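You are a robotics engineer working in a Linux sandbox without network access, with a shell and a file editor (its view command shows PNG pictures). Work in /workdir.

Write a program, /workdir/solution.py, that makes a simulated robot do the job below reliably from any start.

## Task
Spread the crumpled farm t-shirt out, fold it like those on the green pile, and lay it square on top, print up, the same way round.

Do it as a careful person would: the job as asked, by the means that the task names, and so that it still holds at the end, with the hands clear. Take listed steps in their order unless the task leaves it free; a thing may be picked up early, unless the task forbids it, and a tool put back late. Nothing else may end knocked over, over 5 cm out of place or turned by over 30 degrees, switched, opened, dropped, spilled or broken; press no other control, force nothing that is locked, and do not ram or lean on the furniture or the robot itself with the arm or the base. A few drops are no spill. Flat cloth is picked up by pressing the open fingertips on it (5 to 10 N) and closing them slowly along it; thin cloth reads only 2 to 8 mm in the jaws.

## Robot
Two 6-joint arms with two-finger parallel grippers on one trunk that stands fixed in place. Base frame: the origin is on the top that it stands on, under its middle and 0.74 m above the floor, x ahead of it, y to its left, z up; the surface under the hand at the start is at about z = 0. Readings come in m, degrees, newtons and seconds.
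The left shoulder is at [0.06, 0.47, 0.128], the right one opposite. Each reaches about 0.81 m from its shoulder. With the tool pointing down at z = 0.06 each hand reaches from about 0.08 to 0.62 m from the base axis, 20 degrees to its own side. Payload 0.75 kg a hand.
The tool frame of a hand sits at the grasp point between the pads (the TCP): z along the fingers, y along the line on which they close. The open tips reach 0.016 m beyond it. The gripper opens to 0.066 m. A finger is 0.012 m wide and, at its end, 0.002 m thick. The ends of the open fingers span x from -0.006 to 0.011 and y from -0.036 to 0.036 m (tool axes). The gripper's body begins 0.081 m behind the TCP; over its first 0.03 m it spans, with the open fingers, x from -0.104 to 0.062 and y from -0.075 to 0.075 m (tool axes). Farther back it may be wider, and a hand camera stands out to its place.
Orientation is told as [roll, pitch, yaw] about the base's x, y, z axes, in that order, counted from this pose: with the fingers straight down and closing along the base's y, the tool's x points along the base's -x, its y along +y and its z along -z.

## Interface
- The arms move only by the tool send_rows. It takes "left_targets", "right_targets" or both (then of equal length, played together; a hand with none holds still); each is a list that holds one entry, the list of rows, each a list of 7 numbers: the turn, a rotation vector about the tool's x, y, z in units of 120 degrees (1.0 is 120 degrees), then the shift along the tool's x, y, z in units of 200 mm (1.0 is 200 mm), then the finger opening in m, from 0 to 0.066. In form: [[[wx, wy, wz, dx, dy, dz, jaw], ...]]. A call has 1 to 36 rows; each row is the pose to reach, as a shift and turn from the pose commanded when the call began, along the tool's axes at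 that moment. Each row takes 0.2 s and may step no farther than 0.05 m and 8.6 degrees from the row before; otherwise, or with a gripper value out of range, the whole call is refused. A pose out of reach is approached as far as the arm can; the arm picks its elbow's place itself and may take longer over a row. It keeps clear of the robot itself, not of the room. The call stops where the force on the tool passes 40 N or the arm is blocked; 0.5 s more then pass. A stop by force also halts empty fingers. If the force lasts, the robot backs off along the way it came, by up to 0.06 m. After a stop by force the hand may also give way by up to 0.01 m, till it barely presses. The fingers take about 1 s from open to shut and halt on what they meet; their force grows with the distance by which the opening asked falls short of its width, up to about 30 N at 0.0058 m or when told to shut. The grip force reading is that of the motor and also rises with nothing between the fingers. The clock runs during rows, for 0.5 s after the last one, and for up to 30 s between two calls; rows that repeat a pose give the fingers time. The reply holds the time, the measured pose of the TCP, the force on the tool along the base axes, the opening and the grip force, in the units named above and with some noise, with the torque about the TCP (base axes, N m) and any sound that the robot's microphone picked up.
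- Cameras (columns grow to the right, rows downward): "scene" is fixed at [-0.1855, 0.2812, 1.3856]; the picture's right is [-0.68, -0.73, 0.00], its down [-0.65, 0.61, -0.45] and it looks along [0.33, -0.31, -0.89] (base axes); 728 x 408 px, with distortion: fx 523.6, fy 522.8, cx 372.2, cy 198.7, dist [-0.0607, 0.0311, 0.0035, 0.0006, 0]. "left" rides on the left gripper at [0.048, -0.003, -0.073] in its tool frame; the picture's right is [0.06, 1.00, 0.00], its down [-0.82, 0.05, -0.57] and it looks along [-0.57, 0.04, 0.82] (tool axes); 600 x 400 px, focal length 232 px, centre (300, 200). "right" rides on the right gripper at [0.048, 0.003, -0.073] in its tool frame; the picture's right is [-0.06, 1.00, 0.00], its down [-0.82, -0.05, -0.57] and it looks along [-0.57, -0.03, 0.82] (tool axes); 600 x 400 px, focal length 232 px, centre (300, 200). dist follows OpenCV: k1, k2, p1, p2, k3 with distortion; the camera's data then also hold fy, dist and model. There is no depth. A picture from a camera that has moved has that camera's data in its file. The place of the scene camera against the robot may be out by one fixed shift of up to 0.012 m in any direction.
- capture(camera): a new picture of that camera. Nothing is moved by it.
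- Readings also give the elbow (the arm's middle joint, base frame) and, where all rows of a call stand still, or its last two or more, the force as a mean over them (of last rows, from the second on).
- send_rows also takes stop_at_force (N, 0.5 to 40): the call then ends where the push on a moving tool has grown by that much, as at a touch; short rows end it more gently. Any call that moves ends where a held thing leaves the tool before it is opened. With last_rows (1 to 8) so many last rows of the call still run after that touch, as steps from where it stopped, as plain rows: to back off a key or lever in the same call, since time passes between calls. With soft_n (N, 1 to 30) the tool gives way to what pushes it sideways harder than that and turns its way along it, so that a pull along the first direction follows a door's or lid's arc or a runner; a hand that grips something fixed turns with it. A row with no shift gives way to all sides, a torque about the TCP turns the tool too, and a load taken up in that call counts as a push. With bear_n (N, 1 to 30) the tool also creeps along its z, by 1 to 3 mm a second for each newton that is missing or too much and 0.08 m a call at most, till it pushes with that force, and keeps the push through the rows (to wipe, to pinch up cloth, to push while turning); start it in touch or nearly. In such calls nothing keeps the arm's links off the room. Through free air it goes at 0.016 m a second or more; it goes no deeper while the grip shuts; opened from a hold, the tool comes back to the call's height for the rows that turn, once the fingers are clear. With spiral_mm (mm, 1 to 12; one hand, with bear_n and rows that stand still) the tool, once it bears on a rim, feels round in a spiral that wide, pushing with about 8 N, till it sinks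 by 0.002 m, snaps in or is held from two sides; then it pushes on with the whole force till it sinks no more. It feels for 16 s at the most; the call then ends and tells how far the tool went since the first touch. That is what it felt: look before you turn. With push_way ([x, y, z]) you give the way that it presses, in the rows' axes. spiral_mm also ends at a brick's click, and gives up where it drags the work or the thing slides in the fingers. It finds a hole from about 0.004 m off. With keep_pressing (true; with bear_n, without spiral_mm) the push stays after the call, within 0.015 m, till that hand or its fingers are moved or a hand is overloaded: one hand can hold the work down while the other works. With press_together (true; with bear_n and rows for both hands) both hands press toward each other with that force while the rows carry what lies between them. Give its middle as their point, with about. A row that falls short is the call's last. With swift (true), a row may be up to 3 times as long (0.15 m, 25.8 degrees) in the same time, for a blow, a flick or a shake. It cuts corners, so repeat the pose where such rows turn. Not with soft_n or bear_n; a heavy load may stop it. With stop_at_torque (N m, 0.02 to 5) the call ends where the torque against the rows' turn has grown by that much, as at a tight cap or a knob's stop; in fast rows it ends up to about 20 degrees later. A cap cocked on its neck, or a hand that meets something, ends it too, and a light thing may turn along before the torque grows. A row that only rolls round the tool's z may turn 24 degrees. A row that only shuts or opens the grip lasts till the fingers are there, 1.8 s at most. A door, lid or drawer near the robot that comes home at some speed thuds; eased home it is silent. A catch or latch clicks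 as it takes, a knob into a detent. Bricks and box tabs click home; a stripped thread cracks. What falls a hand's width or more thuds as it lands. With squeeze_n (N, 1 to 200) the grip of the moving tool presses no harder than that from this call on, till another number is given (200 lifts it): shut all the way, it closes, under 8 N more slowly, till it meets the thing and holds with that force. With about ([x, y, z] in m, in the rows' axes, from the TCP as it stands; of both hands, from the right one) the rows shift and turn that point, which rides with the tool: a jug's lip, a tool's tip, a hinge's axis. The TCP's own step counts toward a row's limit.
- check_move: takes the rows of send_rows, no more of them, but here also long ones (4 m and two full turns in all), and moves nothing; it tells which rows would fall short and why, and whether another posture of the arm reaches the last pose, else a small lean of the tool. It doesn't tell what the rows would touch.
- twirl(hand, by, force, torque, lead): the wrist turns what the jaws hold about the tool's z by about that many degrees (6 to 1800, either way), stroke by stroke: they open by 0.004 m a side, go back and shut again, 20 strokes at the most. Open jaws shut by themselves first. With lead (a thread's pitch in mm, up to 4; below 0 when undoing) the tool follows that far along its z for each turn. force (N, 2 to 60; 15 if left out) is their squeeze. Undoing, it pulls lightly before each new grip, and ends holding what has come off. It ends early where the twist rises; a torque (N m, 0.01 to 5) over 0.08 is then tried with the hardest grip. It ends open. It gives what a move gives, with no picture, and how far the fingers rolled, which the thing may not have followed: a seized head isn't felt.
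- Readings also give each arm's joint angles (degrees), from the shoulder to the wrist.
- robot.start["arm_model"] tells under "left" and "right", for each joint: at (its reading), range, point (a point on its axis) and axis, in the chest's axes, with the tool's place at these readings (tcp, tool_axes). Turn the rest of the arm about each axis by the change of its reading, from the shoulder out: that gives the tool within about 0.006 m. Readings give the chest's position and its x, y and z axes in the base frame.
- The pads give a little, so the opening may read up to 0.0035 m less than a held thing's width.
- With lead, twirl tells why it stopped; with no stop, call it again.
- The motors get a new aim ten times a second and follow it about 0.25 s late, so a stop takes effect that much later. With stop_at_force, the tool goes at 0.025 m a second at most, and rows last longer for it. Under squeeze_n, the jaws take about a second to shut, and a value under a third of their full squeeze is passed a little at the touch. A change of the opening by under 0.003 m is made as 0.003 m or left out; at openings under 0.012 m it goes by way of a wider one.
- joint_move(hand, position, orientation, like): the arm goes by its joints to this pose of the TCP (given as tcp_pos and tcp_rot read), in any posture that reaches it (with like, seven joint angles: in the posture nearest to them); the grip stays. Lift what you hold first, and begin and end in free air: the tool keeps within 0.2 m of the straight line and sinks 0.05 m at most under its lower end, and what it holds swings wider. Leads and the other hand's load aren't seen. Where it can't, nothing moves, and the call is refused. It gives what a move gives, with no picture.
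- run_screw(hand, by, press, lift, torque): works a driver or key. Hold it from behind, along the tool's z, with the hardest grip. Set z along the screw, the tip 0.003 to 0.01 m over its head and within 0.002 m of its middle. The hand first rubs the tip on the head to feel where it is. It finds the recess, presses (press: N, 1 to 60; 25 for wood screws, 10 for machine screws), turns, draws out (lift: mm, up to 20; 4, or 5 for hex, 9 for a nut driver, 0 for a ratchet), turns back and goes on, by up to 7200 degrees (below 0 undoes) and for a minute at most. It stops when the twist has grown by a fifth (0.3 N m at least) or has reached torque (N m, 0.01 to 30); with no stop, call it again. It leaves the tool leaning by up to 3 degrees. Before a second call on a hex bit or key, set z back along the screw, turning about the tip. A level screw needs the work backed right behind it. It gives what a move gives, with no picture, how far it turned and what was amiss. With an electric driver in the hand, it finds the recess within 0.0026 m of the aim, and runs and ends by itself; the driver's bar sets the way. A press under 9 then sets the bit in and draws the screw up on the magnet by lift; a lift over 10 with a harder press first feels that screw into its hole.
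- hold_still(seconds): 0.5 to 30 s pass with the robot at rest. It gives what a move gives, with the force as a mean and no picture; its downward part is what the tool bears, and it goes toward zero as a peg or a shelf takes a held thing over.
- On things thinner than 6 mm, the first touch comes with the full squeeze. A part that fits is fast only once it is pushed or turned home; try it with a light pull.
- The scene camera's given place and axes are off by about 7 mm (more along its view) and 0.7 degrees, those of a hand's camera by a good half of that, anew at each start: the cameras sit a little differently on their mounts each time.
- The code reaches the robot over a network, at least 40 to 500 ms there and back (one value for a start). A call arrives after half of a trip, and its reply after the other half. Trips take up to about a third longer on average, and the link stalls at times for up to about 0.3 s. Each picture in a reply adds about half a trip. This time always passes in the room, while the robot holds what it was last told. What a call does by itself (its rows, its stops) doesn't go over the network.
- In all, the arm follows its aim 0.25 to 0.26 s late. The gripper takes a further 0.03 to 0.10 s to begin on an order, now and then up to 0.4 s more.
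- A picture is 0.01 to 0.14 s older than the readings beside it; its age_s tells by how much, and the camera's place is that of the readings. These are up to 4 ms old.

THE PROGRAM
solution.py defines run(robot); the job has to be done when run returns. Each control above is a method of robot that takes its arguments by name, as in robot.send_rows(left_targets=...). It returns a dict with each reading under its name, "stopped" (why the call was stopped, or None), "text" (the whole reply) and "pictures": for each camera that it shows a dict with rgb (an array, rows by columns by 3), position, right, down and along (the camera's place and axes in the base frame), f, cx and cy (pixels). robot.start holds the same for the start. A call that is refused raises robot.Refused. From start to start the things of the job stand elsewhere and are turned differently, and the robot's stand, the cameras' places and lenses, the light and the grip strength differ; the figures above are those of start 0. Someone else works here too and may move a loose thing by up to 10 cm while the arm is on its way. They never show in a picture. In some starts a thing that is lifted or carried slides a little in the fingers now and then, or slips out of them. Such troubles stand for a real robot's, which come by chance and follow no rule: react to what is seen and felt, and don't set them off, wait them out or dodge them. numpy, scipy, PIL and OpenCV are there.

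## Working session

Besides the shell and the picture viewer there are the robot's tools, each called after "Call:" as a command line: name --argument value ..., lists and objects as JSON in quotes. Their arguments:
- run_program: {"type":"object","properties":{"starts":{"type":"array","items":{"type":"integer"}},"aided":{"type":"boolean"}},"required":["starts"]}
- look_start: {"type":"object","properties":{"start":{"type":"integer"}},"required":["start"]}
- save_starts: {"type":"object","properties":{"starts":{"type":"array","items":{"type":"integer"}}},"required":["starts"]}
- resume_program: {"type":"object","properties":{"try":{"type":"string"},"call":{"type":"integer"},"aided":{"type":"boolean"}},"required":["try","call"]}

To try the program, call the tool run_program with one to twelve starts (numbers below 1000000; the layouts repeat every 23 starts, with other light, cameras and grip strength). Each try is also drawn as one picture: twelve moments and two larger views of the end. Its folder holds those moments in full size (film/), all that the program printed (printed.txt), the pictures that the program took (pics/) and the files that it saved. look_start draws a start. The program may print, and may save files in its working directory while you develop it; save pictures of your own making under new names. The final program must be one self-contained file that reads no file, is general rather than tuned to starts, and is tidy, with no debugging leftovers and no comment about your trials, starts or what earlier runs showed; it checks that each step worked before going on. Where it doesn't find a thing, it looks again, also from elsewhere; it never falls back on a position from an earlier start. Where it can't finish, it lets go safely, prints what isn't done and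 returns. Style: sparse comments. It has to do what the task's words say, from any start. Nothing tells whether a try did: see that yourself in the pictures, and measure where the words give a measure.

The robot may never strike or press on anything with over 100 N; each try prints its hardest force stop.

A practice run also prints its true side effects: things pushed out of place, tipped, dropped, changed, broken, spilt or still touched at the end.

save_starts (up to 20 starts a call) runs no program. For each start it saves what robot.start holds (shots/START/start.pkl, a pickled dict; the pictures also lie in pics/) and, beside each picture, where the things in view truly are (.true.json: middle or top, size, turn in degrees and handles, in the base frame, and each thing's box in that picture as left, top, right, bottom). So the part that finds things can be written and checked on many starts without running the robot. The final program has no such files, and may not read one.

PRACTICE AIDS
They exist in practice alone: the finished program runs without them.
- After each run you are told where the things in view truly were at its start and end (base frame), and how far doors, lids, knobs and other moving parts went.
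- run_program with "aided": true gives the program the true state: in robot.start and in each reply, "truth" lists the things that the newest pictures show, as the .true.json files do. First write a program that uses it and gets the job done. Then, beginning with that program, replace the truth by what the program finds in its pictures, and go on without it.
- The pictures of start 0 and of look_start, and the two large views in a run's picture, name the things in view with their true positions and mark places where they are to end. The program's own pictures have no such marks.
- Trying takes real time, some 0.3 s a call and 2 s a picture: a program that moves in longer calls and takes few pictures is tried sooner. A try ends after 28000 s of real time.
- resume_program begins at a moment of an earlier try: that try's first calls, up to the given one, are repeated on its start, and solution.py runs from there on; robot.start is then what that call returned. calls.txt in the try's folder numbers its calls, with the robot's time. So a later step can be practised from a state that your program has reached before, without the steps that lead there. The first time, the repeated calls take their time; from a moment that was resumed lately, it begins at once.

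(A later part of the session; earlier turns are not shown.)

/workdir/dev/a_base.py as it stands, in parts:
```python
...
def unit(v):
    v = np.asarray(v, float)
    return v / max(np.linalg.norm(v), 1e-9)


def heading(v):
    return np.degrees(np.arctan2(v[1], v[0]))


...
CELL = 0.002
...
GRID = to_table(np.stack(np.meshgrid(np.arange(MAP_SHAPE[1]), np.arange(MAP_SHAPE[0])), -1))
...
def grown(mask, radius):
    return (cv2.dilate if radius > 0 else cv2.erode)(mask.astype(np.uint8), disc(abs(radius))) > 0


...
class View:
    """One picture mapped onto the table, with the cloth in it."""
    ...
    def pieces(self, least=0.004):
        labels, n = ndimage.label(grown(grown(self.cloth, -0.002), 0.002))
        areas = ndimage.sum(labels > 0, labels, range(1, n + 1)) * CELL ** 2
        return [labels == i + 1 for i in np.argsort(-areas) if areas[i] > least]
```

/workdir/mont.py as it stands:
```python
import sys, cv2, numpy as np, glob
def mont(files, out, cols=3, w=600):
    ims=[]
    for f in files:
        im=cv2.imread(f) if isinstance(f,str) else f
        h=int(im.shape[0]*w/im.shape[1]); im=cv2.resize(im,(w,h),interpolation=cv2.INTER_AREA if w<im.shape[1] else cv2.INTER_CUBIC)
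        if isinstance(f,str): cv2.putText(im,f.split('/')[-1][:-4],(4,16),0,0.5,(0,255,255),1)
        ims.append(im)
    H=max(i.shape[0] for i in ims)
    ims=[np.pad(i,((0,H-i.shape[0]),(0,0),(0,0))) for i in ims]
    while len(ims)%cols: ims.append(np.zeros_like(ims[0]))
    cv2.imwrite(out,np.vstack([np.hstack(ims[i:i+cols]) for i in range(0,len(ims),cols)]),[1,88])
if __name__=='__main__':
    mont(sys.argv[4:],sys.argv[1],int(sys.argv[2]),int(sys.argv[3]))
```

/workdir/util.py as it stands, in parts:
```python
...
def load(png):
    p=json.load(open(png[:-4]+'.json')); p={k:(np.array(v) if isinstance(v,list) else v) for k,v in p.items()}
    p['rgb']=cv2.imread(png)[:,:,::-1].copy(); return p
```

Call:
run_program --starts '[0,1,2,3,4,5,6,8,12,13,15,17]' --aided true

```text
start 0: the program ran to its end; ended at 78 s after 28 calls; force stops 0; side effects: none; picture: runs/006_start0/film.png
truly, at the start (base frame, m): green farm t-shirt middle [0.224, 0.186, 0.036], its own corners (two of the hem, then the upper outer ends) [[0.203, 0.164, 0.002], [0.225, 0.214, 0.002], [0.215, 0.273, 0.001], [0.266, 0.142, 0.001]], the middle of its top edge [0.216, 0.228, 0.056], 17% lying open; castings tin middle [0.552, -0.46, 0.37], turned -82.0 degrees; castings tin middle [0.544, -0.388, 0.37], turned -83.0 degrees; castings tin middle [0.551, -0.316, 0.37], turned -94.0 degrees; castings tin middle [0.545, -0.244, 0.37], turned -99.0 degrees; worm tea bottle middle [0.548, 0.14, 0.395], turned -90.0 degrees; castings tin middle [0.551, -0.172, 0.37], turned -91.0 degrees; folded green t-shirt middle [0.153, -0.233, 0.031], turned -89.0 degrees; folded green t-shirt middle [0.151, -0.23, 0.01], turned -91.0 degrees; worm tea bottle middle [0.549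, 0.08, 0.395], turned -99.0 degrees
truly, at the end (base frame, m): green farm t-shirt middle [0.3, 0.315, 0.022], its own corners (two of the hem, then the upper outer ends) [[0.35, 0.185, 0.007], [0.28, 0.147, 0.009], [0.343, 0.335, 0.039], [0.365, 0.314, 0.001]], the middle of its top edge [0.315, 0.402, 0.041], 27% lying open; castings tin middle [0.552, -0.46, 0.37], turned -82.0 degrees; castings tin middle [0.544, -0.388, 0.37], turned -83.0 degrees; castings tin middle [0.551, -0.316, 0.37], turned -94.0 degrees; castings tin middle [0.545, -0.244, 0.37], turned -99.0 degrees; castings tin middle [0.551, -0.172, 0.37], turned -91.0 degrees; folded green t-shirt middle [0.153, -0.233, 0.031], turned -89.0 degrees; folded green t-shirt middle [0.151, -0.23, 0.01], turned -91.0 degrees

start 1: the program ran to its end; ended at 74 s after 28 calls; force stops 0; side effects: none; picture: runs/006_start1/film.png
truly, at the start (base frame, m): green farm t-shirt middle [0.152, 0.222, 0.036], its own corners (two of the hem, then the upper outer ends) [[0.139, 0.194, 0.002], [0.144, 0.249, 0.002], [0.115, 0.302, 0.001], [0.206, 0.195, 0.001]], the middle of its top edge [0.131, 0.26, 0.056], 17% lying open; castings tin middle [0.552, -0.46, 0.37], turned -82.0 degrees; castings tin middle [0.544, -0.388, 0.37], turned -83.0 degrees; castings tin middle [0.551, -0.316, 0.37], turned -94.0 degrees; castings tin middle [0.545, -0.244, 0.37], turned -99.0 degrees; castings tin middle [0.551, -0.172, 0.37], turned -91.0 degrees; worm tea bottle middle [0.547, 0.02, 0.395], turned -95.0 degrees; folded green t-shirt middle [0.153, -0.233, 0.031], turned -89.0 degrees; folded green t-shirt middle [0.151, -0.23, 0.01], turned -91.0 degrees; worm tea bottle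 middle [0.55, -0.04, 0.395], turned -84.0 degrees; worm tea bottle middle [0.546, -0.1, 0.395], turned -82.0 degrees
truly, at the end (base frame, m): green farm t-shirt middle [0.294, 0.216, 0.018], its own corners (two of the hem, then the upper outer ends) [[0.275, 0.407, 0.013], [0.316, 0.301, 0.014], [0.31, 0.156, 0.001], [0.371, 0.217, 0.001]], the middle of its top edge [0.279, 0.062, 0.033], 31% lying open; castings tin middle [0.552, -0.46, 0.37], turned -82.0 degrees; castings tin middle [0.544, -0.388, 0.37], turned -83.0 degrees; castings tin middle [0.551, -0.316, 0.37], turned -94.0 degrees; castings tin middle [0.545, -0.244, 0.37], turned -99.0 degrees; castings tin middle [0.551, -0.172, 0.37], turned -91.0 degrees; folded green t-shirt middle [0.153, -0.233, 0.031], turned -89.0 degrees; folded green t-shirt middle [0.151, -0.23, 0.01], turned -91.0 degrees; worm tea bottle middle [0.546, -0.1, 0.395], turned -82.0 degrees

start 2: the program ran to its end; ended at 83 s after 28 calls; force stops 0; side effects: none; picture: runs/006_start2/film.png
truly, at the start (base frame, m): green farm t-shirt middle [0.21, 0.228, 0.036], its own corners (two of the hem, then the upper outer ends) [[0.186, 0.21, 0.002], [0.216, 0.257, 0.002], [0.215, 0.317, 0.001], [0.245, 0.179, 0.001]], the middle of its top edge [0.209, 0.272, 0.056], 17% lying open; castings tin middle [0.594, -0.388, 0.37], turned -83.0 degrees; folded green t-shirt middle [0.203, -0.233, 0.031], turned -89.0 degrees; folded green t-shirt middle [0.201, -0.23, 0.01], turned -91.0 degrees; worm tea bottle middle [0.598, 0.14, 0.395], turned -90.0 degrees
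truly, at the end (base frame, m): green farm t-shirt middle [0.304, 0.21, 0.019], its own corners (two of the hem, then the upper outer ends) [[0.333, 0.165, 0.006], [0.327, 0.416, 0.011], [0.268, 0.246, 0.001], [0.358, 0.069, 0.008]], the middle of its top edge [0.289, 0.034, 0.017], 29% lying open; castings tin middle [0.594, -0.388, 0.37], turned -83.0 degrees; folded green t-shirt middle [0.203, -0.233, 0.031], turned -89.0 degrees; folded green t-shirt middle [0.201, -0.23, 0.01], turned -91.0 degrees

start 3: the program ran to its end; ended at 77 s after 28 calls; force stops 0; side effects: none; picture: runs/006_start3/film.png
truly, at the start (base frame, m): green farm t-shirt middle [0.229, 0.204, 0.036], its own corners (two of the hem, then the upper outer ends) [[0.208, 0.182, 0.002], [0.231, 0.232, 0.002], [0.22, 0.291, 0.001], [0.271, 0.16, 0.001]], the middle of its top edge [0.221, 0.246, 0.056], 17% lying open; worm tea bottle middle [0.548, 0.14, 0.395], turned -90.0 degrees; castings tin middle [0.545, -0.244, 0.37], turned -99.0 degrees; worm tea bottle middle [0.549, 0.08, 0.395], turned -99.0 degrees; castings tin middle [0.551, -0.172, 0.37], turned -91.0 degrees; folded green t-shirt middle [0.153, -0.233, 0.031], turned -89.0 degrees; folded green t-shirt middle [0.151, -0.23, 0.01], turned -91.0 degrees; worm tea bottle middle [0.547, 0.02, 0.395], turned -95.0 degrees
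truly, at the end (base frame, m): green farm t-shirt middle [0.288, 0.239, 0.02], its own corners (two of the hem, then the upper outer ends) [[0.336, 0.255, 0.038], [0.315, 0.409, 0.002], [0.348, 0.17, 0.008], [0.303, 0.047, 0.007]], the middle of its top edge [0.293, 0.15, 0.002], 32% lying open; castings tin middle [0.545, -0.244, 0.37], turned -99.0 degrees; castings tin middle [0.551, -0.172, 0.37], turned -91.0 degrees; folded green t-shirt middle [0.153, -0.233, 0.031], turned -89.0 degrees; folded green t-shirt middle [0.151, -0.23, 0.01], turned -91.0 degrees

start 4: the program ran to its end; ended at 79 s after 28 calls; force stops 0; side effects: none; picture: runs/006_start4/film.png
truly, at the start (base frame, m): green farm t-shirt middle [0.274, 0.243, 0.036], its own corners (two of the hem, then the upper outer ends) [[0.255, 0.22, 0.002], [0.273, 0.272, 0.002], [0.257, 0.33, 0.001], [0.32, 0.204, 0.001]], the middle of its top edge [0.262, 0.285, 0.056], 18% lying open; castings tin middle [0.602, -0.46, 0.37], turned -82.0 degrees; castings tin middle [0.594, -0.388, 0.37], turned -83.0 degrees; castings tin middle [0.601, -0.316, 0.37], turned -94.0 degrees; castings tin middle [0.595, -0.244, 0.37], turned -99.0 degrees; folded green t-shirt middle [0.203, -0.233, 0.031], turned -89.0 degrees; folded green t-shirt middle [0.201, -0.23, 0.01], turned -91.0 degrees; castings tin middle [0.601, -0.172, 0.37], turned -91.0 degrees; worm tea bottle middle [0.597, 0.02, 0.395], turned -95.0 degrees
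truly, at the end (base frame, m): green farm t-shirt middle [0.315, 0.218, 0.019], its own corners (two of the hem, then the upper outer ends) [[0.302, 0.329, 0.003], [0.343, 0.449, 0.002], [0.392, 0.2, 0.005], [0.248, 0.115, 0.004]], the middle of its top edge [0.379, 0.1, 0.002], 37% lying open; castings tin middle [0.602, -0.46, 0.37], turned -82.0 degrees; castings tin middle [0.594, -0.388, 0.37], turned -83.0 degrees; castings tin middle [0.601, -0.316, 0.37], turned -94.0 degrees; castings tin middle [0.595, -0.244, 0.37], turned -99.0 degrees; folded green t-shirt middle [0.203, -0.233, 0.031], turned -89.0 degrees; folded green t-shirt middle [0.201, -0.23, 0.01], turned -91.0 degrees; castings tin middle [0.601, -0.172, 0.37], turned -91.0 degrees

start 5: the program ran to its end; ended at 76 s after 28 calls; force stops 0; side effects: none; picture: runs/006_start5/film.png
truly, at the start (base frame, m): green farm t-shirt middle [0.151, 0.211, 0.036], its own corners (two of the hem, then the upper outer ends) [[0.136, 0.185, 0.002], [0.146, 0.239, 0.002], [0.122, 0.294, 0.001], [0.203, 0.179, 0.001]], the middle of its top edge [0.133, 0.25, 0.056], 17% lying open; castings tin middle [0.552, -0.46, 0.37], turned -82.0 degrees; castings tin middle [0.544, -0.388, 0.37], turned -83.0 degrees; castings tin middle [0.551, -0.316, 0.37], turned -94.0 degrees; worm tea bottle middle [0.548, 0.14, 0.395], turned -90.0 degrees; castings tin middle [0.545, -0.244, 0.37], turned -99.0 degrees; worm tea bottle middle [0.549, 0.08, 0.395], turned -99.0 degrees; castings tin middle [0.551, -0.172, 0.37], turned -91.0 degrees; folded green t-shirt middle [0.153, -0.233, 0.031], turned -89.0 degrees; folded green t-shirt middle [0.151, -0.23, 0.01], turned -91.0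 degrees; worm tea bottle middle [0.547, 0.02, 0.395], turned -95.0 degrees; worm tea bottle middle [0.546, -0.1, 0.395], turned -82.0 degrees
truly, at the end (base frame, m): green farm t-shirt middle [0.317, 0.335, 0.026], its own corners (two of the hem, then the upper outer ends) [[0.262, 0.238, 0.014], [0.316, 0.338, 0.002], [0.379, 0.225, 0.001], [0.199, 0.312, 0.001]], the middle of its top edge [0.346, 0.31, 0.014], 22% lying open; castings tin middle [0.552, -0.46, 0.37], turned -82.0 degrees; castings tin middle [0.544, -0.388, 0.37], turned -83.0 degrees; castings tin middle [0.551, -0.316, 0.37], turned -94.0 degrees; castings tin middle [0.545, -0.244, 0.37], turned -99.0 degrees; castings tin middle [0.551, -0.172, 0.37], turned -91.0 degrees; folded green t-shirt middle [0.153, -0.233, 0.031], turned -89.0 degrees; folded green t-shirt middle [0.151, -0.23, 0.01], turned -91.0 degrees; worm tea bottle middle [0.546, -0.1, 0.395], turned -82.0 degrees

start 6: the program ran to its end; ended at 71 s after 28 calls; force stops 0; side effects: none; picture: runs/006_start6/film.png
truly, at the start (base frame, m): green farm t-shirt middle [0.189, 0.205, 0.036], its own corners (two of the hem, then the upper outer ends) [[0.182, 0.176, 0.002], [0.177, 0.231, 0.002], [0.138, 0.277, 0.001], [0.248, 0.189, 0.001]], the middle of its top edge [0.161, 0.238, 0.056], 17% lying open; castings tin middle [0.552, -0.46, 0.37], turned -82.0 degrees; castings tin middle [0.544, -0.388, 0.37], turned -83.0 degrees; castings tin middle [0.551, -0.316, 0.37], turned -94.0 degrees; worm tea bottle middle [0.548, 0.14, 0.395], turned -90.0 degrees; castings tin middle [0.545, -0.244, 0.37], turned -99.0 degrees; worm tea bottle middle [0.549, 0.08, 0.395], turned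 -99.0 degrees; castings tin middle [0.551, -0.172, 0.37], turned -91.0 degrees; folded green t-shirt middle [0.153, -0.233, 0.031], turned -89.0 degrees; worm tea bottle middle [0.547, 0.02, 0.395], turned -95.0 degrees; folded green t-shirt middle [0.151, -0.23, 0.01], turned -91.0 degrees; worm tea bottle middle [0.546, -0.1, 0.395], turned -82.0 degrees
truly, at the end (base frame, m): green farm t-shirt middle [0.322, 0.186, 0.016], its own corners (two of the hem, then the upper outer ends) [[0.301, -0.05, 0.003], [0.402, 0.107, 0.004], [0.311, 0.441, 0.018], [0.277, 0.057, 0.001]], the middle of its top edge [0.283, 0.217, 0.006], 37% lying open; castings tin middle [0.552, -0.46, 0.37], turned -82.0 degrees; castings tin middle [0.544, -0.388, 0.37], turned -83.0 degrees; castings tin middle [0.551, -0.316, 0.37], turned -94.0 degrees; castings tin middle [0.545, -0.244, 0.37], turned -99.0 degrees; castings tin middle [0.551, -0.172, 0.37], turned -91.0 degrees; folded green t-shirt middle [0.153, -0.233, 0.031], turned -89.0 degrees; folded green t-shirt middle [0.151, -0.23, 0.01], turned -91.0 degrees; worm tea bottle middle [0.546, -0.1, 0.395], turned -82.0 degrees

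start 8: the program ran to its end; ended at 78 s after 28 calls; force stops 0; side effects: none; picture: runs/006_start8/film.png
truly, at the start (base frame, m): green farm t-shirt middle [0.15, 0.112, 0.036], its own corners (two of the hem, then the upper outer ends) [[0.125, 0.096, 0.002], [0.158, 0.14, 0.002], [0.161, 0.2, 0.001], [0.182, 0.061, 0.001]], the middle of its top edge [0.152, 0.156, 0.056], 17% lying open; worm tea bottle middle [0.548, 0.14, 0.395], turned -90.0 degrees; worm tea bottle middle [0.549, 0.08, 0.395], turned -99.0 degrees; folded green t-shirt middle [0.153, -0.233, 0.031], turned -89.0 degrees; folded green t-shirt middle [0.151, -0.23, 0.01], turned -91.0 degrees; worm tea bottle middle [0.547, 0.02, 0.395], turned -95.0 degrees; worm tea bottle middle [0.546, -0.1, 0.395], turned -82.0 degrees
truly, at the end (base frame, m): green farm t-shirt middle [0.15, 0.112, 0.036], its own corners (two of the hem, then the upper outer ends) [[0.125, 0.096, 0.002], [0.158, 0.14, 0.002], [0.163, 0.198, 0.001], [0.182, 0.061, 0.001]], the middle of its top edge [0.152, 0.156, 0.055], 18% lying open; folded green t-shirt middle [0.153, -0.233, 0.031], turned -89.0 degrees; folded green t-shirt middle [0.151, -0.23, 0.01], turned -91.0 degrees; worm tea bottle middle [0.546, -0.1, 0.395], turned -82.0 degrees

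start 12: the program ran to its end; ended at 86 s after 28 calls; force stops 0; side effects: none; picture: runs/006_start12/film.png
truly, at the start (base frame, m): green farm t-shirt middle [0.166, 0.166, 0.036], its own corners (two of the hem, then the upper outer ends) [[0.16, 0.137, 0.002], [0.152, 0.192, 0.002], [0.111, 0.236, 0.001], [0.225, 0.153, 0.001]], the middle of its top edge [0.136, 0.198, 0.056], 17% lying open; castings tin middle [0.552, -0.46, 0.37], turned -82.0 degrees; castings tin middle [0.544, -0.388, 0.37], turned -83.0 degrees; castings tin middle [0.551, -0.316, 0.37], turned -94.0 degrees; castings tin middle [0.545, -0.244, 0.37], turned -99.0 degrees; castings tin middle [0.551, -0.172, 0.37], turned -91.0 degrees; worm tea bottle middle [0.548, 0.14, 0.395], turned -90.0 degrees; folded green t-shirt middle [0.153, -0.233, 0.031], turned -89.0 degrees; folded green t-shirt middle [0.151, -0.23, 0.01], turned -91.0 degrees; worm tea bottle middle [0.546, -0.1, 0.395], turned -82.0 degrees; worm tea bottle middle [0.549, 0.08, 0.395], turned -99.0 degrees
truly, at the end (base frame, m): green farm t-shirt middle [0.282, 0.216, 0.016], its own corners (two of the hem, then the upper outer ends) [[0.353, 0.061, 0.002], [0.332, 0.137, 0.025], [0.321, 0.45, 0.007], [0.245, 0.09, 0.001]], the middle of its top edge [0.291, 0.2, 0.031], 33% lying open; castings tin middle [0.552, -0.46, 0.37], turned -82.0 degrees; castings tin middle [0.544, -0.388, 0.37], turned -83.0 degrees; castings tin middle [0.551, -0.316, 0.37], turned -94.0 degrees; castings tin middle [0.545, -0.244, 0.37], turned -99.0 degrees; castings tin middle [0.551, -0.172, 0.37], turned -91.0 degrees; folded green t-shirt middle [0.153, -0.233, 0.031], turned -89.0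 degrees; folded green t-shirt middle [0.151, -0.23, 0.01], turned -91.0 degrees; worm tea bottle middle [0.546, -0.1, 0.395], turned -82.0 degrees

start 13: the program ran to its end; ended at 71 s after 28 calls; force stops 0; side effects: none; picture: runs/006_start13/film.png
truly, at the start (base frame, m): green farm t-shirt middle [0.206, 0.208, 0.036], its own corners (two of the hem, then the upper outer ends) [[0.192, 0.181, 0.002], [0.199, 0.236, 0.002], [0.172, 0.29, 0.001], [0.259, 0.179, 0.001]], the middle of its top edge [0.186, 0.247, 0.056], 17% lying open; castings tin middle [0.552, -0.46, 0.37], turned -82.0 degrees; castings tin middle [0.544, -0.388, 0.37], turned -83.0 degrees; castings tin middle [0.551, -0.316, 0.37], turned -94.0 degrees; castings tin middle [0.545, -0.244, 0.37], turned -99.0 degrees; castings tin middle [0.551, -0.172, 0.37], turned -91.0 degrees; folded green t-shirt middle [0.153, -0.233, 0.031], turned -89.0 degrees; folded green t-shirt middle [0.151, -0.23, 0.01], turned -91.0 degrees; worm tea bottle middle [0.55, -0.04, 0.395], turned -84.0 degrees; worm tea bottle middle [0.546, -0.1, 0.395], turned -82.0 degrees
truly, at the end (base frame, m): green farm t-shirt middle [0.206, 0.214, 0.032], its own corners (two of the hem, then the upper outer ends) [[0.192, 0.181, 0.002], [0.199, 0.236, 0.002], [0.174, 0.328, 0.009], [0.259, 0.179, 0.001]], the middle of its top edge [0.188, 0.26, 0.038], 19% lying open; castings tin middle [0.552, -0.46, 0.37], turned -82.0 degrees; castings tin middle [0.544, -0.388, 0.37], turned -83.0 degrees; castings tin middle [0.551, -0.316, 0.37], turned -94.0 degrees; castings tin middle [0.545, -0.244, 0.37], turned -99.0 degrees; castings tin middle [0.551, -0.172, 0.37], turned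 -91.0 degrees; folded green t-shirt middle [0.153, -0.233, 0.031], turned -89.0 degrees; folded green t-shirt middle [0.151, -0.23, 0.01], turned -91.0 degrees; worm tea bottle middle [0.546, -0.1, 0.395], turned -82.0 degrees

start 15: the program ran to its end; ended at 81 s after 28 calls; force stops 0; side effects: none; picture: runs/006_start15/film.png
truly, at the start (base frame, m): green farm t-shirt middle [0.135, 0.247, 0.036], its own corners (two of the hem, then the upper outer ends) [[0.122, 0.219, 0.002], [0.127, 0.274, 0.002], [0.099, 0.327, 0.001], [0.189, 0.219, 0.001]], the middle of its top edge [0.114, 0.285, 0.056], 17% lying open; castings tin middle [0.552, -0.46, 0.37], turned -82.0 degrees; castings tin middle [0.544, -0.388, 0.37], turned -83.0 degrees; castings tin middle [0.551, -0.316, 0.37], turned -94.0 degrees; castings tin middle [0.545, -0.244, 0.37], turned -99.0 degrees; worm tea bottle middle [0.548, 0.14, 0.395], turned -90.0 degrees; castings tin middle [0.551, -0.172, 0.37], turned -91.0 degrees; folded green t-shirt middle [0.153, -0.233, 0.031], turned -89.0 degrees; worm tea bottle middle [0.549, 0.08, 0.395], turned -99.0 degrees; folded green t-shirt middle [0.151, -0.23, 0.01], turned -91.0 degrees; worm tea bottle middle [0.546, -0.1, 0.395], turned -82.0 degrees
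truly, at the end (base frame, m): green farm t-shirt middle [0.271, 0.21, 0.018], its own corners (two of the hem, then the upper outer ends) [[0.319, 0.441, 0.002], [0.366, 0.248, 0.02], [0.32, 0.096, 0.005], [0.301, 0.119, 0.021]], the middle of its top edge [0.293, 0.087, 0.014], 35% lying open; castings tin middle [0.552, -0.46, 0.37], turned -82.0 degrees; castings tin middle [0.544, -0.388, 0.37], turned -83.0 degrees; castings tin middle [0.551, -0.316, 0.37], turned -94.0 degrees; castings tin middle [0.545, -0.244, 0.37], turned -99.0 degrees; castings tin middle [0.551, -0.172, 0.37], turned -91.0 degrees; folded green t-shirt middle [0.153, -0.233, 0.031], turned -89.0 degrees; folded green t-shirt middle [0.151, -0.23, 0.01], turned -91.0 degrees; worm tea bottle middle [0.546, -0.1, 0.395], turned -82.0 degrees

start 17: the program ran to its end; ended at 90 s after 28 calls; force stops 0; side effects: none; picture: runs/006_start17/film.png
truly, at the start (base frame, m): green farm t-shirt middle [0.225, 0.185, 0.036], its own corners (two of the hem, then the upper outer ends) [[0.211, 0.158, 0.002], [0.218, 0.213, 0.002], [0.19, 0.266, 0.001], [0.279, 0.157, 0.001]], the middle of its top edge [0.204, 0.224, 0.056], 18% lying open; worm tea bottle middle [0.548, 0.14, 0.395], turned -90.0 degrees; worm tea bottle middle [0.549, 0.08, 0.395], turned -99.0 degrees; folded green t-shirt middle [0.153, -0.233, 0.031], turned -89.0 degrees; folded green t-shirt middle [0.151, -0.23, 0.01], turned -91.0 degrees; worm tea bottle middle [0.547, 0.02, 0.395], turned -95.0 degrees; worm tea bottle middle [0.546, -0.1, 0.395], turned -82.0 degrees
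truly, at the end (base frame, m): green farm t-shirt middle [0.296, 0.21, 0.022], its own corners (two of the hem, then the upper outer ends) [[0.265, 0.265, 0.03], [0.257, 0.405, 0.002], [0.29, 0.173, 0.011], [0.265, 0.048, 0.007]], the middle of its top edge [0.358, 0.117, 0.02], 36% lying open; folded green t-shirt middle [0.153, -0.233, 0.031], turned -89.0 degrees; folded green t-shirt middle [0.151, -0.23, 0.01], turned -91.0 degrees; worm tea bottle middle [0.546, -0.1, 0.395], turned -82.0 degrees
```

```bash
cd /workdir; ls runs; ls runs/006_start0; tail -qn1 runs/006*/log.txt | cut -c1-100; grep -h -i "trouble" runs/006*/log.txt
```

```text
003_start1
004_start0
005_start1
005_start2
005_start3
006_start0
006_start1
006_start12
006_start13
006_start15
006_start17
006_start2
006_start3
006_start4
006_start5
006_start6
006_start8
calls.txt
film
film.png
log.txt
pics
printed.txt
recs.json
s01_scene.jpg
s02_hand.jpg
s03_scene.jpg
s04_hand.jpg
s05_scene.jpg
s06_hand.jpg
s07_scene.jpg
s08_hand.jpg
s09_scene.jpg
solution.py
#28 pic scene t=None ([[0.35, 0.185, 0.007], [0.28, 0.147, 0.009], [0.343, 0.335, 0.039], [0.365, 0.
#28 pic scene t=None ([[0.275, 0.407, 0.013], [0.316, 0.301, 0.014], [0.31, 0.156, 0.001], [0.371, 0
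#28 pic scene t=None ([[0.353, 0.061, 0.002], [0.332, 0.137, 0.025], [0.321, 0.45, 0.007], [0.245, 0
#28 pic scene t=None ([[0.192, 0.181, 0.002], [0.199, 0.236, 0.002], [0.174, 0.328, 0.009], [0.259, 
#28 pic scene t=None ([[0.319, 0.441, 0.002], [0.366, 0.248, 0.02], [0.32, 0.096, 0.005], [0.301, 0.
#28 pic scene t=None ([[0.265, 0.265, 0.03], [0.257, 0.405, 0.002], [0.29, 0.173, 0.011], [0.265, 0.
#28 pic scene t=None ([[0.333, 0.165, 0.006], [0.327, 0.416, 0.011], [0.268, 0.246, 0.001], [0.358, 
#28 pic scene t=None ([[0.336, 0.255, 0.038], [0.315, 0.409, 0.002], [0.348, 0.17, 0.008], [0.303, 0
#28 pic scene t=None ([[0.302, 0.329, 0.003], [0.343, 0.449, 0.002], [0.392, 0.2, 0.005], [0.248, 0.
#28 pic scene t=None ([[0.262, 0.238, 0.014], [0.316, 0.338, 0.002], [0.379, 0.225, 0.001], [0.199, 
#28 pic scene t=None ([[0.301, -0.05, 0.003], [0.402, 0.107, 0.004], [0.311, 0.441, 0.018], [0.277, 
#28 pic scene t=None ([[0.125, 0.096, 0.002], [0.158, 0.14, 0.002], [0.163, 0.198, 0.001], [0.182, 0
trouble stopped in row 5 (left hand): the held thing left the tool; the commanded pose is now the measured one
trouble stopped in row 7 (left hand): the held thing left the tool; the commanded pose is now the measured one
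```

```bash
cd /workdir; cat > sheet.py <<'EOF'
import sys, glob, cv2, numpy as np, re
from mont import mont
# sheet.py out cols width crop(r0,r1,c0,c1 or -) files...
out,cols,w,crop=sys.argv[1:5]; ims=[]
for f in sys.argv[5:]:
    im=cv2.imread(f)
    if im is None: im=np.zeros((660,940,3),np.uint8)
    if crop!='-':
        r0,r1,c0,c1=map(int,crop.split(',')); im=im[r0:r1,c0:c1]
    h=int(im.shape[0]*int(w)/im.shape[1]); im=cv2.resize(im,(int(w),h),interpolation=cv2.INTER_AREA)
    m=re.search(r'start(\d+)',f); cv2.putText(im,(m.group(1) if m else '')+' '+f.split('/')[-1][:-4],(3,14),0,0.5,(0,0,160),1); ims.append(im)
mont(ims,out,int(cols),int(w))
EOF
F=""; for s in 0 1 2 3 4 5 6 12 15 17; do for k in 03 05 07 09; do F="$F runs/006_start$s/s${k}_scene.jpg"; done; done; python3 sheet.py v/a.jpg 4 480 190,490,80,700 $F; grep -h "bear" runs/006_start8/log.txt runs/006_start13/log.txt runs/006_start5/log.txt | cut -c1-220
```

```text
#4 send_rows t=7.8 wall=16 stop=None ['bear_n', 'push_way'] | l p=[0.1794, 0.2017, 0.0215] r=[0.5, 0.2, -127.8] F=[0.2, 0.0, 2.7] w=0.0 g=24.2 
#11 send_rows t=27.2 wall=102 stop=None ['bear_n', 'push_way'] | l p=[0.1775, 0.2001, 0.0192] r=[0.6, 0.4, -128.1] F=[-1.6, -1.2, 0.7] w=0.0 g=26.1 
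#18 send_rows t=47.0 wall=136 stop=None ['bear_n', 'push_way'] | l p=[0.1794, 0.2021, 0.0198] r=[0.4, 0.6, -131.7] F=[0.6, 0.9, 1.3] w=0.0 g=21.3 
#25 send_rows t=66.8 wall=169 stop=None ['bear_n', 'push_way'] | l p=[0.1767, 0.2015, 0.0208] r=[0.4, 0.3, -128.5] F=[-0.1, 0.5, 1.7] w=0.0 g=26.0 
#4 send_rows t=6.7 wall=11 stop=None ['bear_n', 'push_way'] | l p=[0.1835, 0.3127, 0.0239] r=[0.8, -0.4, -93.7] F=[-0.1, -0.6, 1.7] w=0.0 g=18.9 
#11 send_rows t=24.9 wall=71 stop=None ['bear_n', 'push_way'] | l p=[0.1841, 0.3124, 0.0231] r=[0.6, -0.6, -95.2] F=[-0.9, -0.3, 1.8] w=0.0 g=14.0 
#18 send_rows t=44.7 wall=128 stop=None ['bear_n', 'push_way'] | l p=[0.1829, 0.3104, 0.0151] r=[0.5, -0.3, -93.6] F=[-2.1, 3.0, 15.9] w=0.0007 g=26.0 
#25 send_rows t=59.5 wall=167 stop=None ['bear_n', 'push_way'] | l p=[0.183, 0.3379, 0.0263] r=[0.4, -0.8, -88.1] F=[0.5, -0.2, 2.5] w=0.0 g=18.0 
#4 send_rows t=7.5 wall=32 stop=None ['bear_n', 'push_way'] | l p=[0.1326, 0.2904, 0.0186] r=[0.8, -0.2, -96.4] F=[-1.2, 1.5, 12.6] w=0.0025 g=24.8 
#11 send_rows t=28.3 wall=195 stop=None ['bear_n', 'push_way'] | l p=[0.2911, 0.0859, 0.0192] r=[0.6, 0.7, -148.1] F=[0.9, -0.9, 9.5] w=0.0032 g=24.6 
#18 send_rows t=47.3 wall=299 stop=None ['bear_n', 'push_way'] | l p=[0.3195, 0.0542, 0.0174] r=[0.6, -0.6, -64.9] F=[-1.9, 1.4, 8.2] w=0.002 g=22.8 
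#25 send_rows t=64.5 wall=393 stop=None ['bear_n', 'push_way'] | l p=[0.3992, 0.1545, 0.0194] r=[-0.3, -0.7, 32.8] F=[-0.7, 2.1, 7.7] w=0.0023 g=25.4 
```

View /workdir/v/a.jpg

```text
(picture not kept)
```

```bash
cd /workdir
cat > /tmp/cal.py <<'EOF'
import sys, os, glob, json
sys.path.insert(0,'/workdir'); os.chdir('/tmp/t')
from solution import *
from util import load
def sdf(m): return (cv2.distanceTransform((~m).astype(np.uint8),cv2.DIST_L2,5)-cv2.distanceTransform(m.astype(np.uint8),cv2.DIST_L2,5))*CELL
for st in (0,1,2,3,4,5,6,8,12,13,15,17):
    d=f'/workdir/runs/006_start{st}'
    fs=sorted(glob.glob(d+'/pics/*.png')); sc=[f for f in fs if 'scene' in f]; hs=[f for f in fs if 'left' in f][1:]
    tr=json.load(open(f'/workdir/shots/{st}/pics/000_scene.true.json'))['things']
    pile=[t for t in tr if t['name'].startswith('folded')][0]['centre']
    v=View(load(sc[0]),z=0.025); m=v.pieces()[0]; c=GRID[m].mean(0)
    s=f'{st:2d} pile true-seen {np.round((np.array(pile[:2])-c)*1000)}'
    for a,b in zip(sc,hs):
        S=View(load(a)); p=load(b); H=View(p)
        tcp=p['position'][:2]+0.048*unit(p['along'][:2])
        w=(H.seen&~grown(H.dark,0.004)&(np.linalg.norm(GRID-tcp,axis=-1)<0.07)).astype(np.float32)
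        T=(H.cloth*2.0-1).astype(np.float32)*w
        n=22; I=np.pad((S.cloth*2.0-1).astype(np.float32),n,mode='edge')
        r=cv2.matchTemplate(I,T,cv2.TM_CCORR)/w.sum(); j,i=np.unravel_index(r.argmax(),r.shape)
        s+=f' | hand-scene ({2*(j-n):3d},{2*(i-n):3d}) q{r.max():.2f} yaw{heading(p["along"]):5.0f} y{tcp[1]:.2f}'
    print(s)
EOF
python3 /tmp/cal.py; python3 mont.py v/a.jpg 4 450 $(ls runs/006_start{8,13,3}/pics/*left.png | grep -v 000_)
```

```text
 0 pile true-seen [  7. -21.] | hand-scene ( -4,-18) q0.98 yaw -110 y0.30 | hand-scene ( -4,-18) q0.98 yaw  -99 y0.30 | hand-scene ( -4,-20) q0.98 yaw  -54 y0.05 | hand-scene (-12,-30) q0.92 yaw  -57 y0.10
 1 pile true-seen [-1.  6.] | hand-scene (-22, -2) q1.00 yaw  -86 y0.30 | hand-scene (-20,  0) q0.96 yaw  -70 y0.07 | hand-scene (-24, -8) q0.91 yaw  -73 y-0.00 | hand-scene (-20, -6) q0.97 yaw  -84 y0.05
 2 pile true-seen [14. -0.] | hand-scene (  4,  0) q1.00 yaw -111 y0.32 | hand-scene (  8, -4) q0.99 yaw -129 y0.10 | hand-scene ( 12,-10) q0.98 yaw  -46 y-0.02 | hand-scene (  8,-12) q1.00 yaw -112 y0.14
 3 pile true-seen [31. -0.] | hand-scene ( 16,  4) q0.99 yaw -112 y0.30 | hand-scene ( 18, -4) q0.98 yaw  -75 y0.08 | hand-scene ( 26, -8) q0.97 yaw  -59 y0.14 | hand-scene ( 16,  4) q0.98 yaw  -99 y0.12
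 4 pile true-seen [  3. -10.] | hand-scene ( -6,-14) q0.98 yaw -102 y0.35 | hand-scene (-10,-16) q0.99 yaw  -55 y0.04 | hand-scene ( -8,-14) q0.97 yaw -133 y0.03 | hand-scene ( -8,-14) q0.99 yaw  -87 y0.05
 5 pile true-seen [6. 4.] | hand-scene (-12, -2) q1.00 yaw  -92 y0.29 | hand-scene ( -8,  0) q0.96 yaw -144 y0.09 | hand-scene (  0,  8) q0.97 yaw  -60 y0.06 | hand-scene ( -8, 32) q0.99 yaw   36 y0.16
 6 pile true-seen [5. 1.] | hand-scene (-14,  8) q0.91 yaw -133 y0.17 | hand-scene (-20,  6) q0.92 yaw -104 y0.16 | hand-scene (-14, -4) q0.95 yaw  -61 y0.10 | hand-scene (-14, -2) q0.93 yaw  -52 y0.06
 8 pile true-seen [-7.  6.] | hand-scene (-38,-10) q1.00 yaw -123 y0.20 | hand-scene (-38,-10) q1.00 yaw -124 y0.20 | hand-scene (-36,-10) q1.00 yaw -128 y0.20 | hand-scene (-36,-10) q1.00 yaw -124 y0.20
12 pile true-seen [ 2. -5.] | hand-scene (-10,-16) q1.00 yaw  -73 y0.25 | hand-scene (-12,-24) q1.00 yaw  -75 y0.26 | hand-scene ( -6,-20) q0.95 yaw  -83 y0.03 | hand-scene ( -6,-16) q0.93 yaw  -85 y0.11
13 pile true-seen [ 5. -9.] | hand-scene (-22,-28) q1.00 yaw  -89 y0.31 | hand-scene (-20,-28) q0.99 yaw  -91 y0.32 | hand-scene (-20,-28) q1.00 yaw  -89 y0.31 | hand-scene (-14,-26) q0.99 yaw  -84 y0.34
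15 pile true-seen [1. 7.] | hand-scene ( -6,  4) q1.00 yaw  -90 y0.31 | hand-scene ( -8,  4) q0.95 yaw -127 y0.09 | hand-scene ( -8,  2) q0.96 yaw -103 y-0.02 | hand-scene ( -8,  4) q0.98 yaw -110 y0.02
17 pile true-seen [ 15. -11.] | hand-scene ( 14, -6) q0.98 yaw  -92 y0.27 | hand-scene ( 22,-14) q0.98 yaw  -44 y0.09 | hand-scene ( 24,-30) q0.91 yaw -122 y0.16 | hand-scene ( 14,-10) q0.98 yaw -128 y0.22
```

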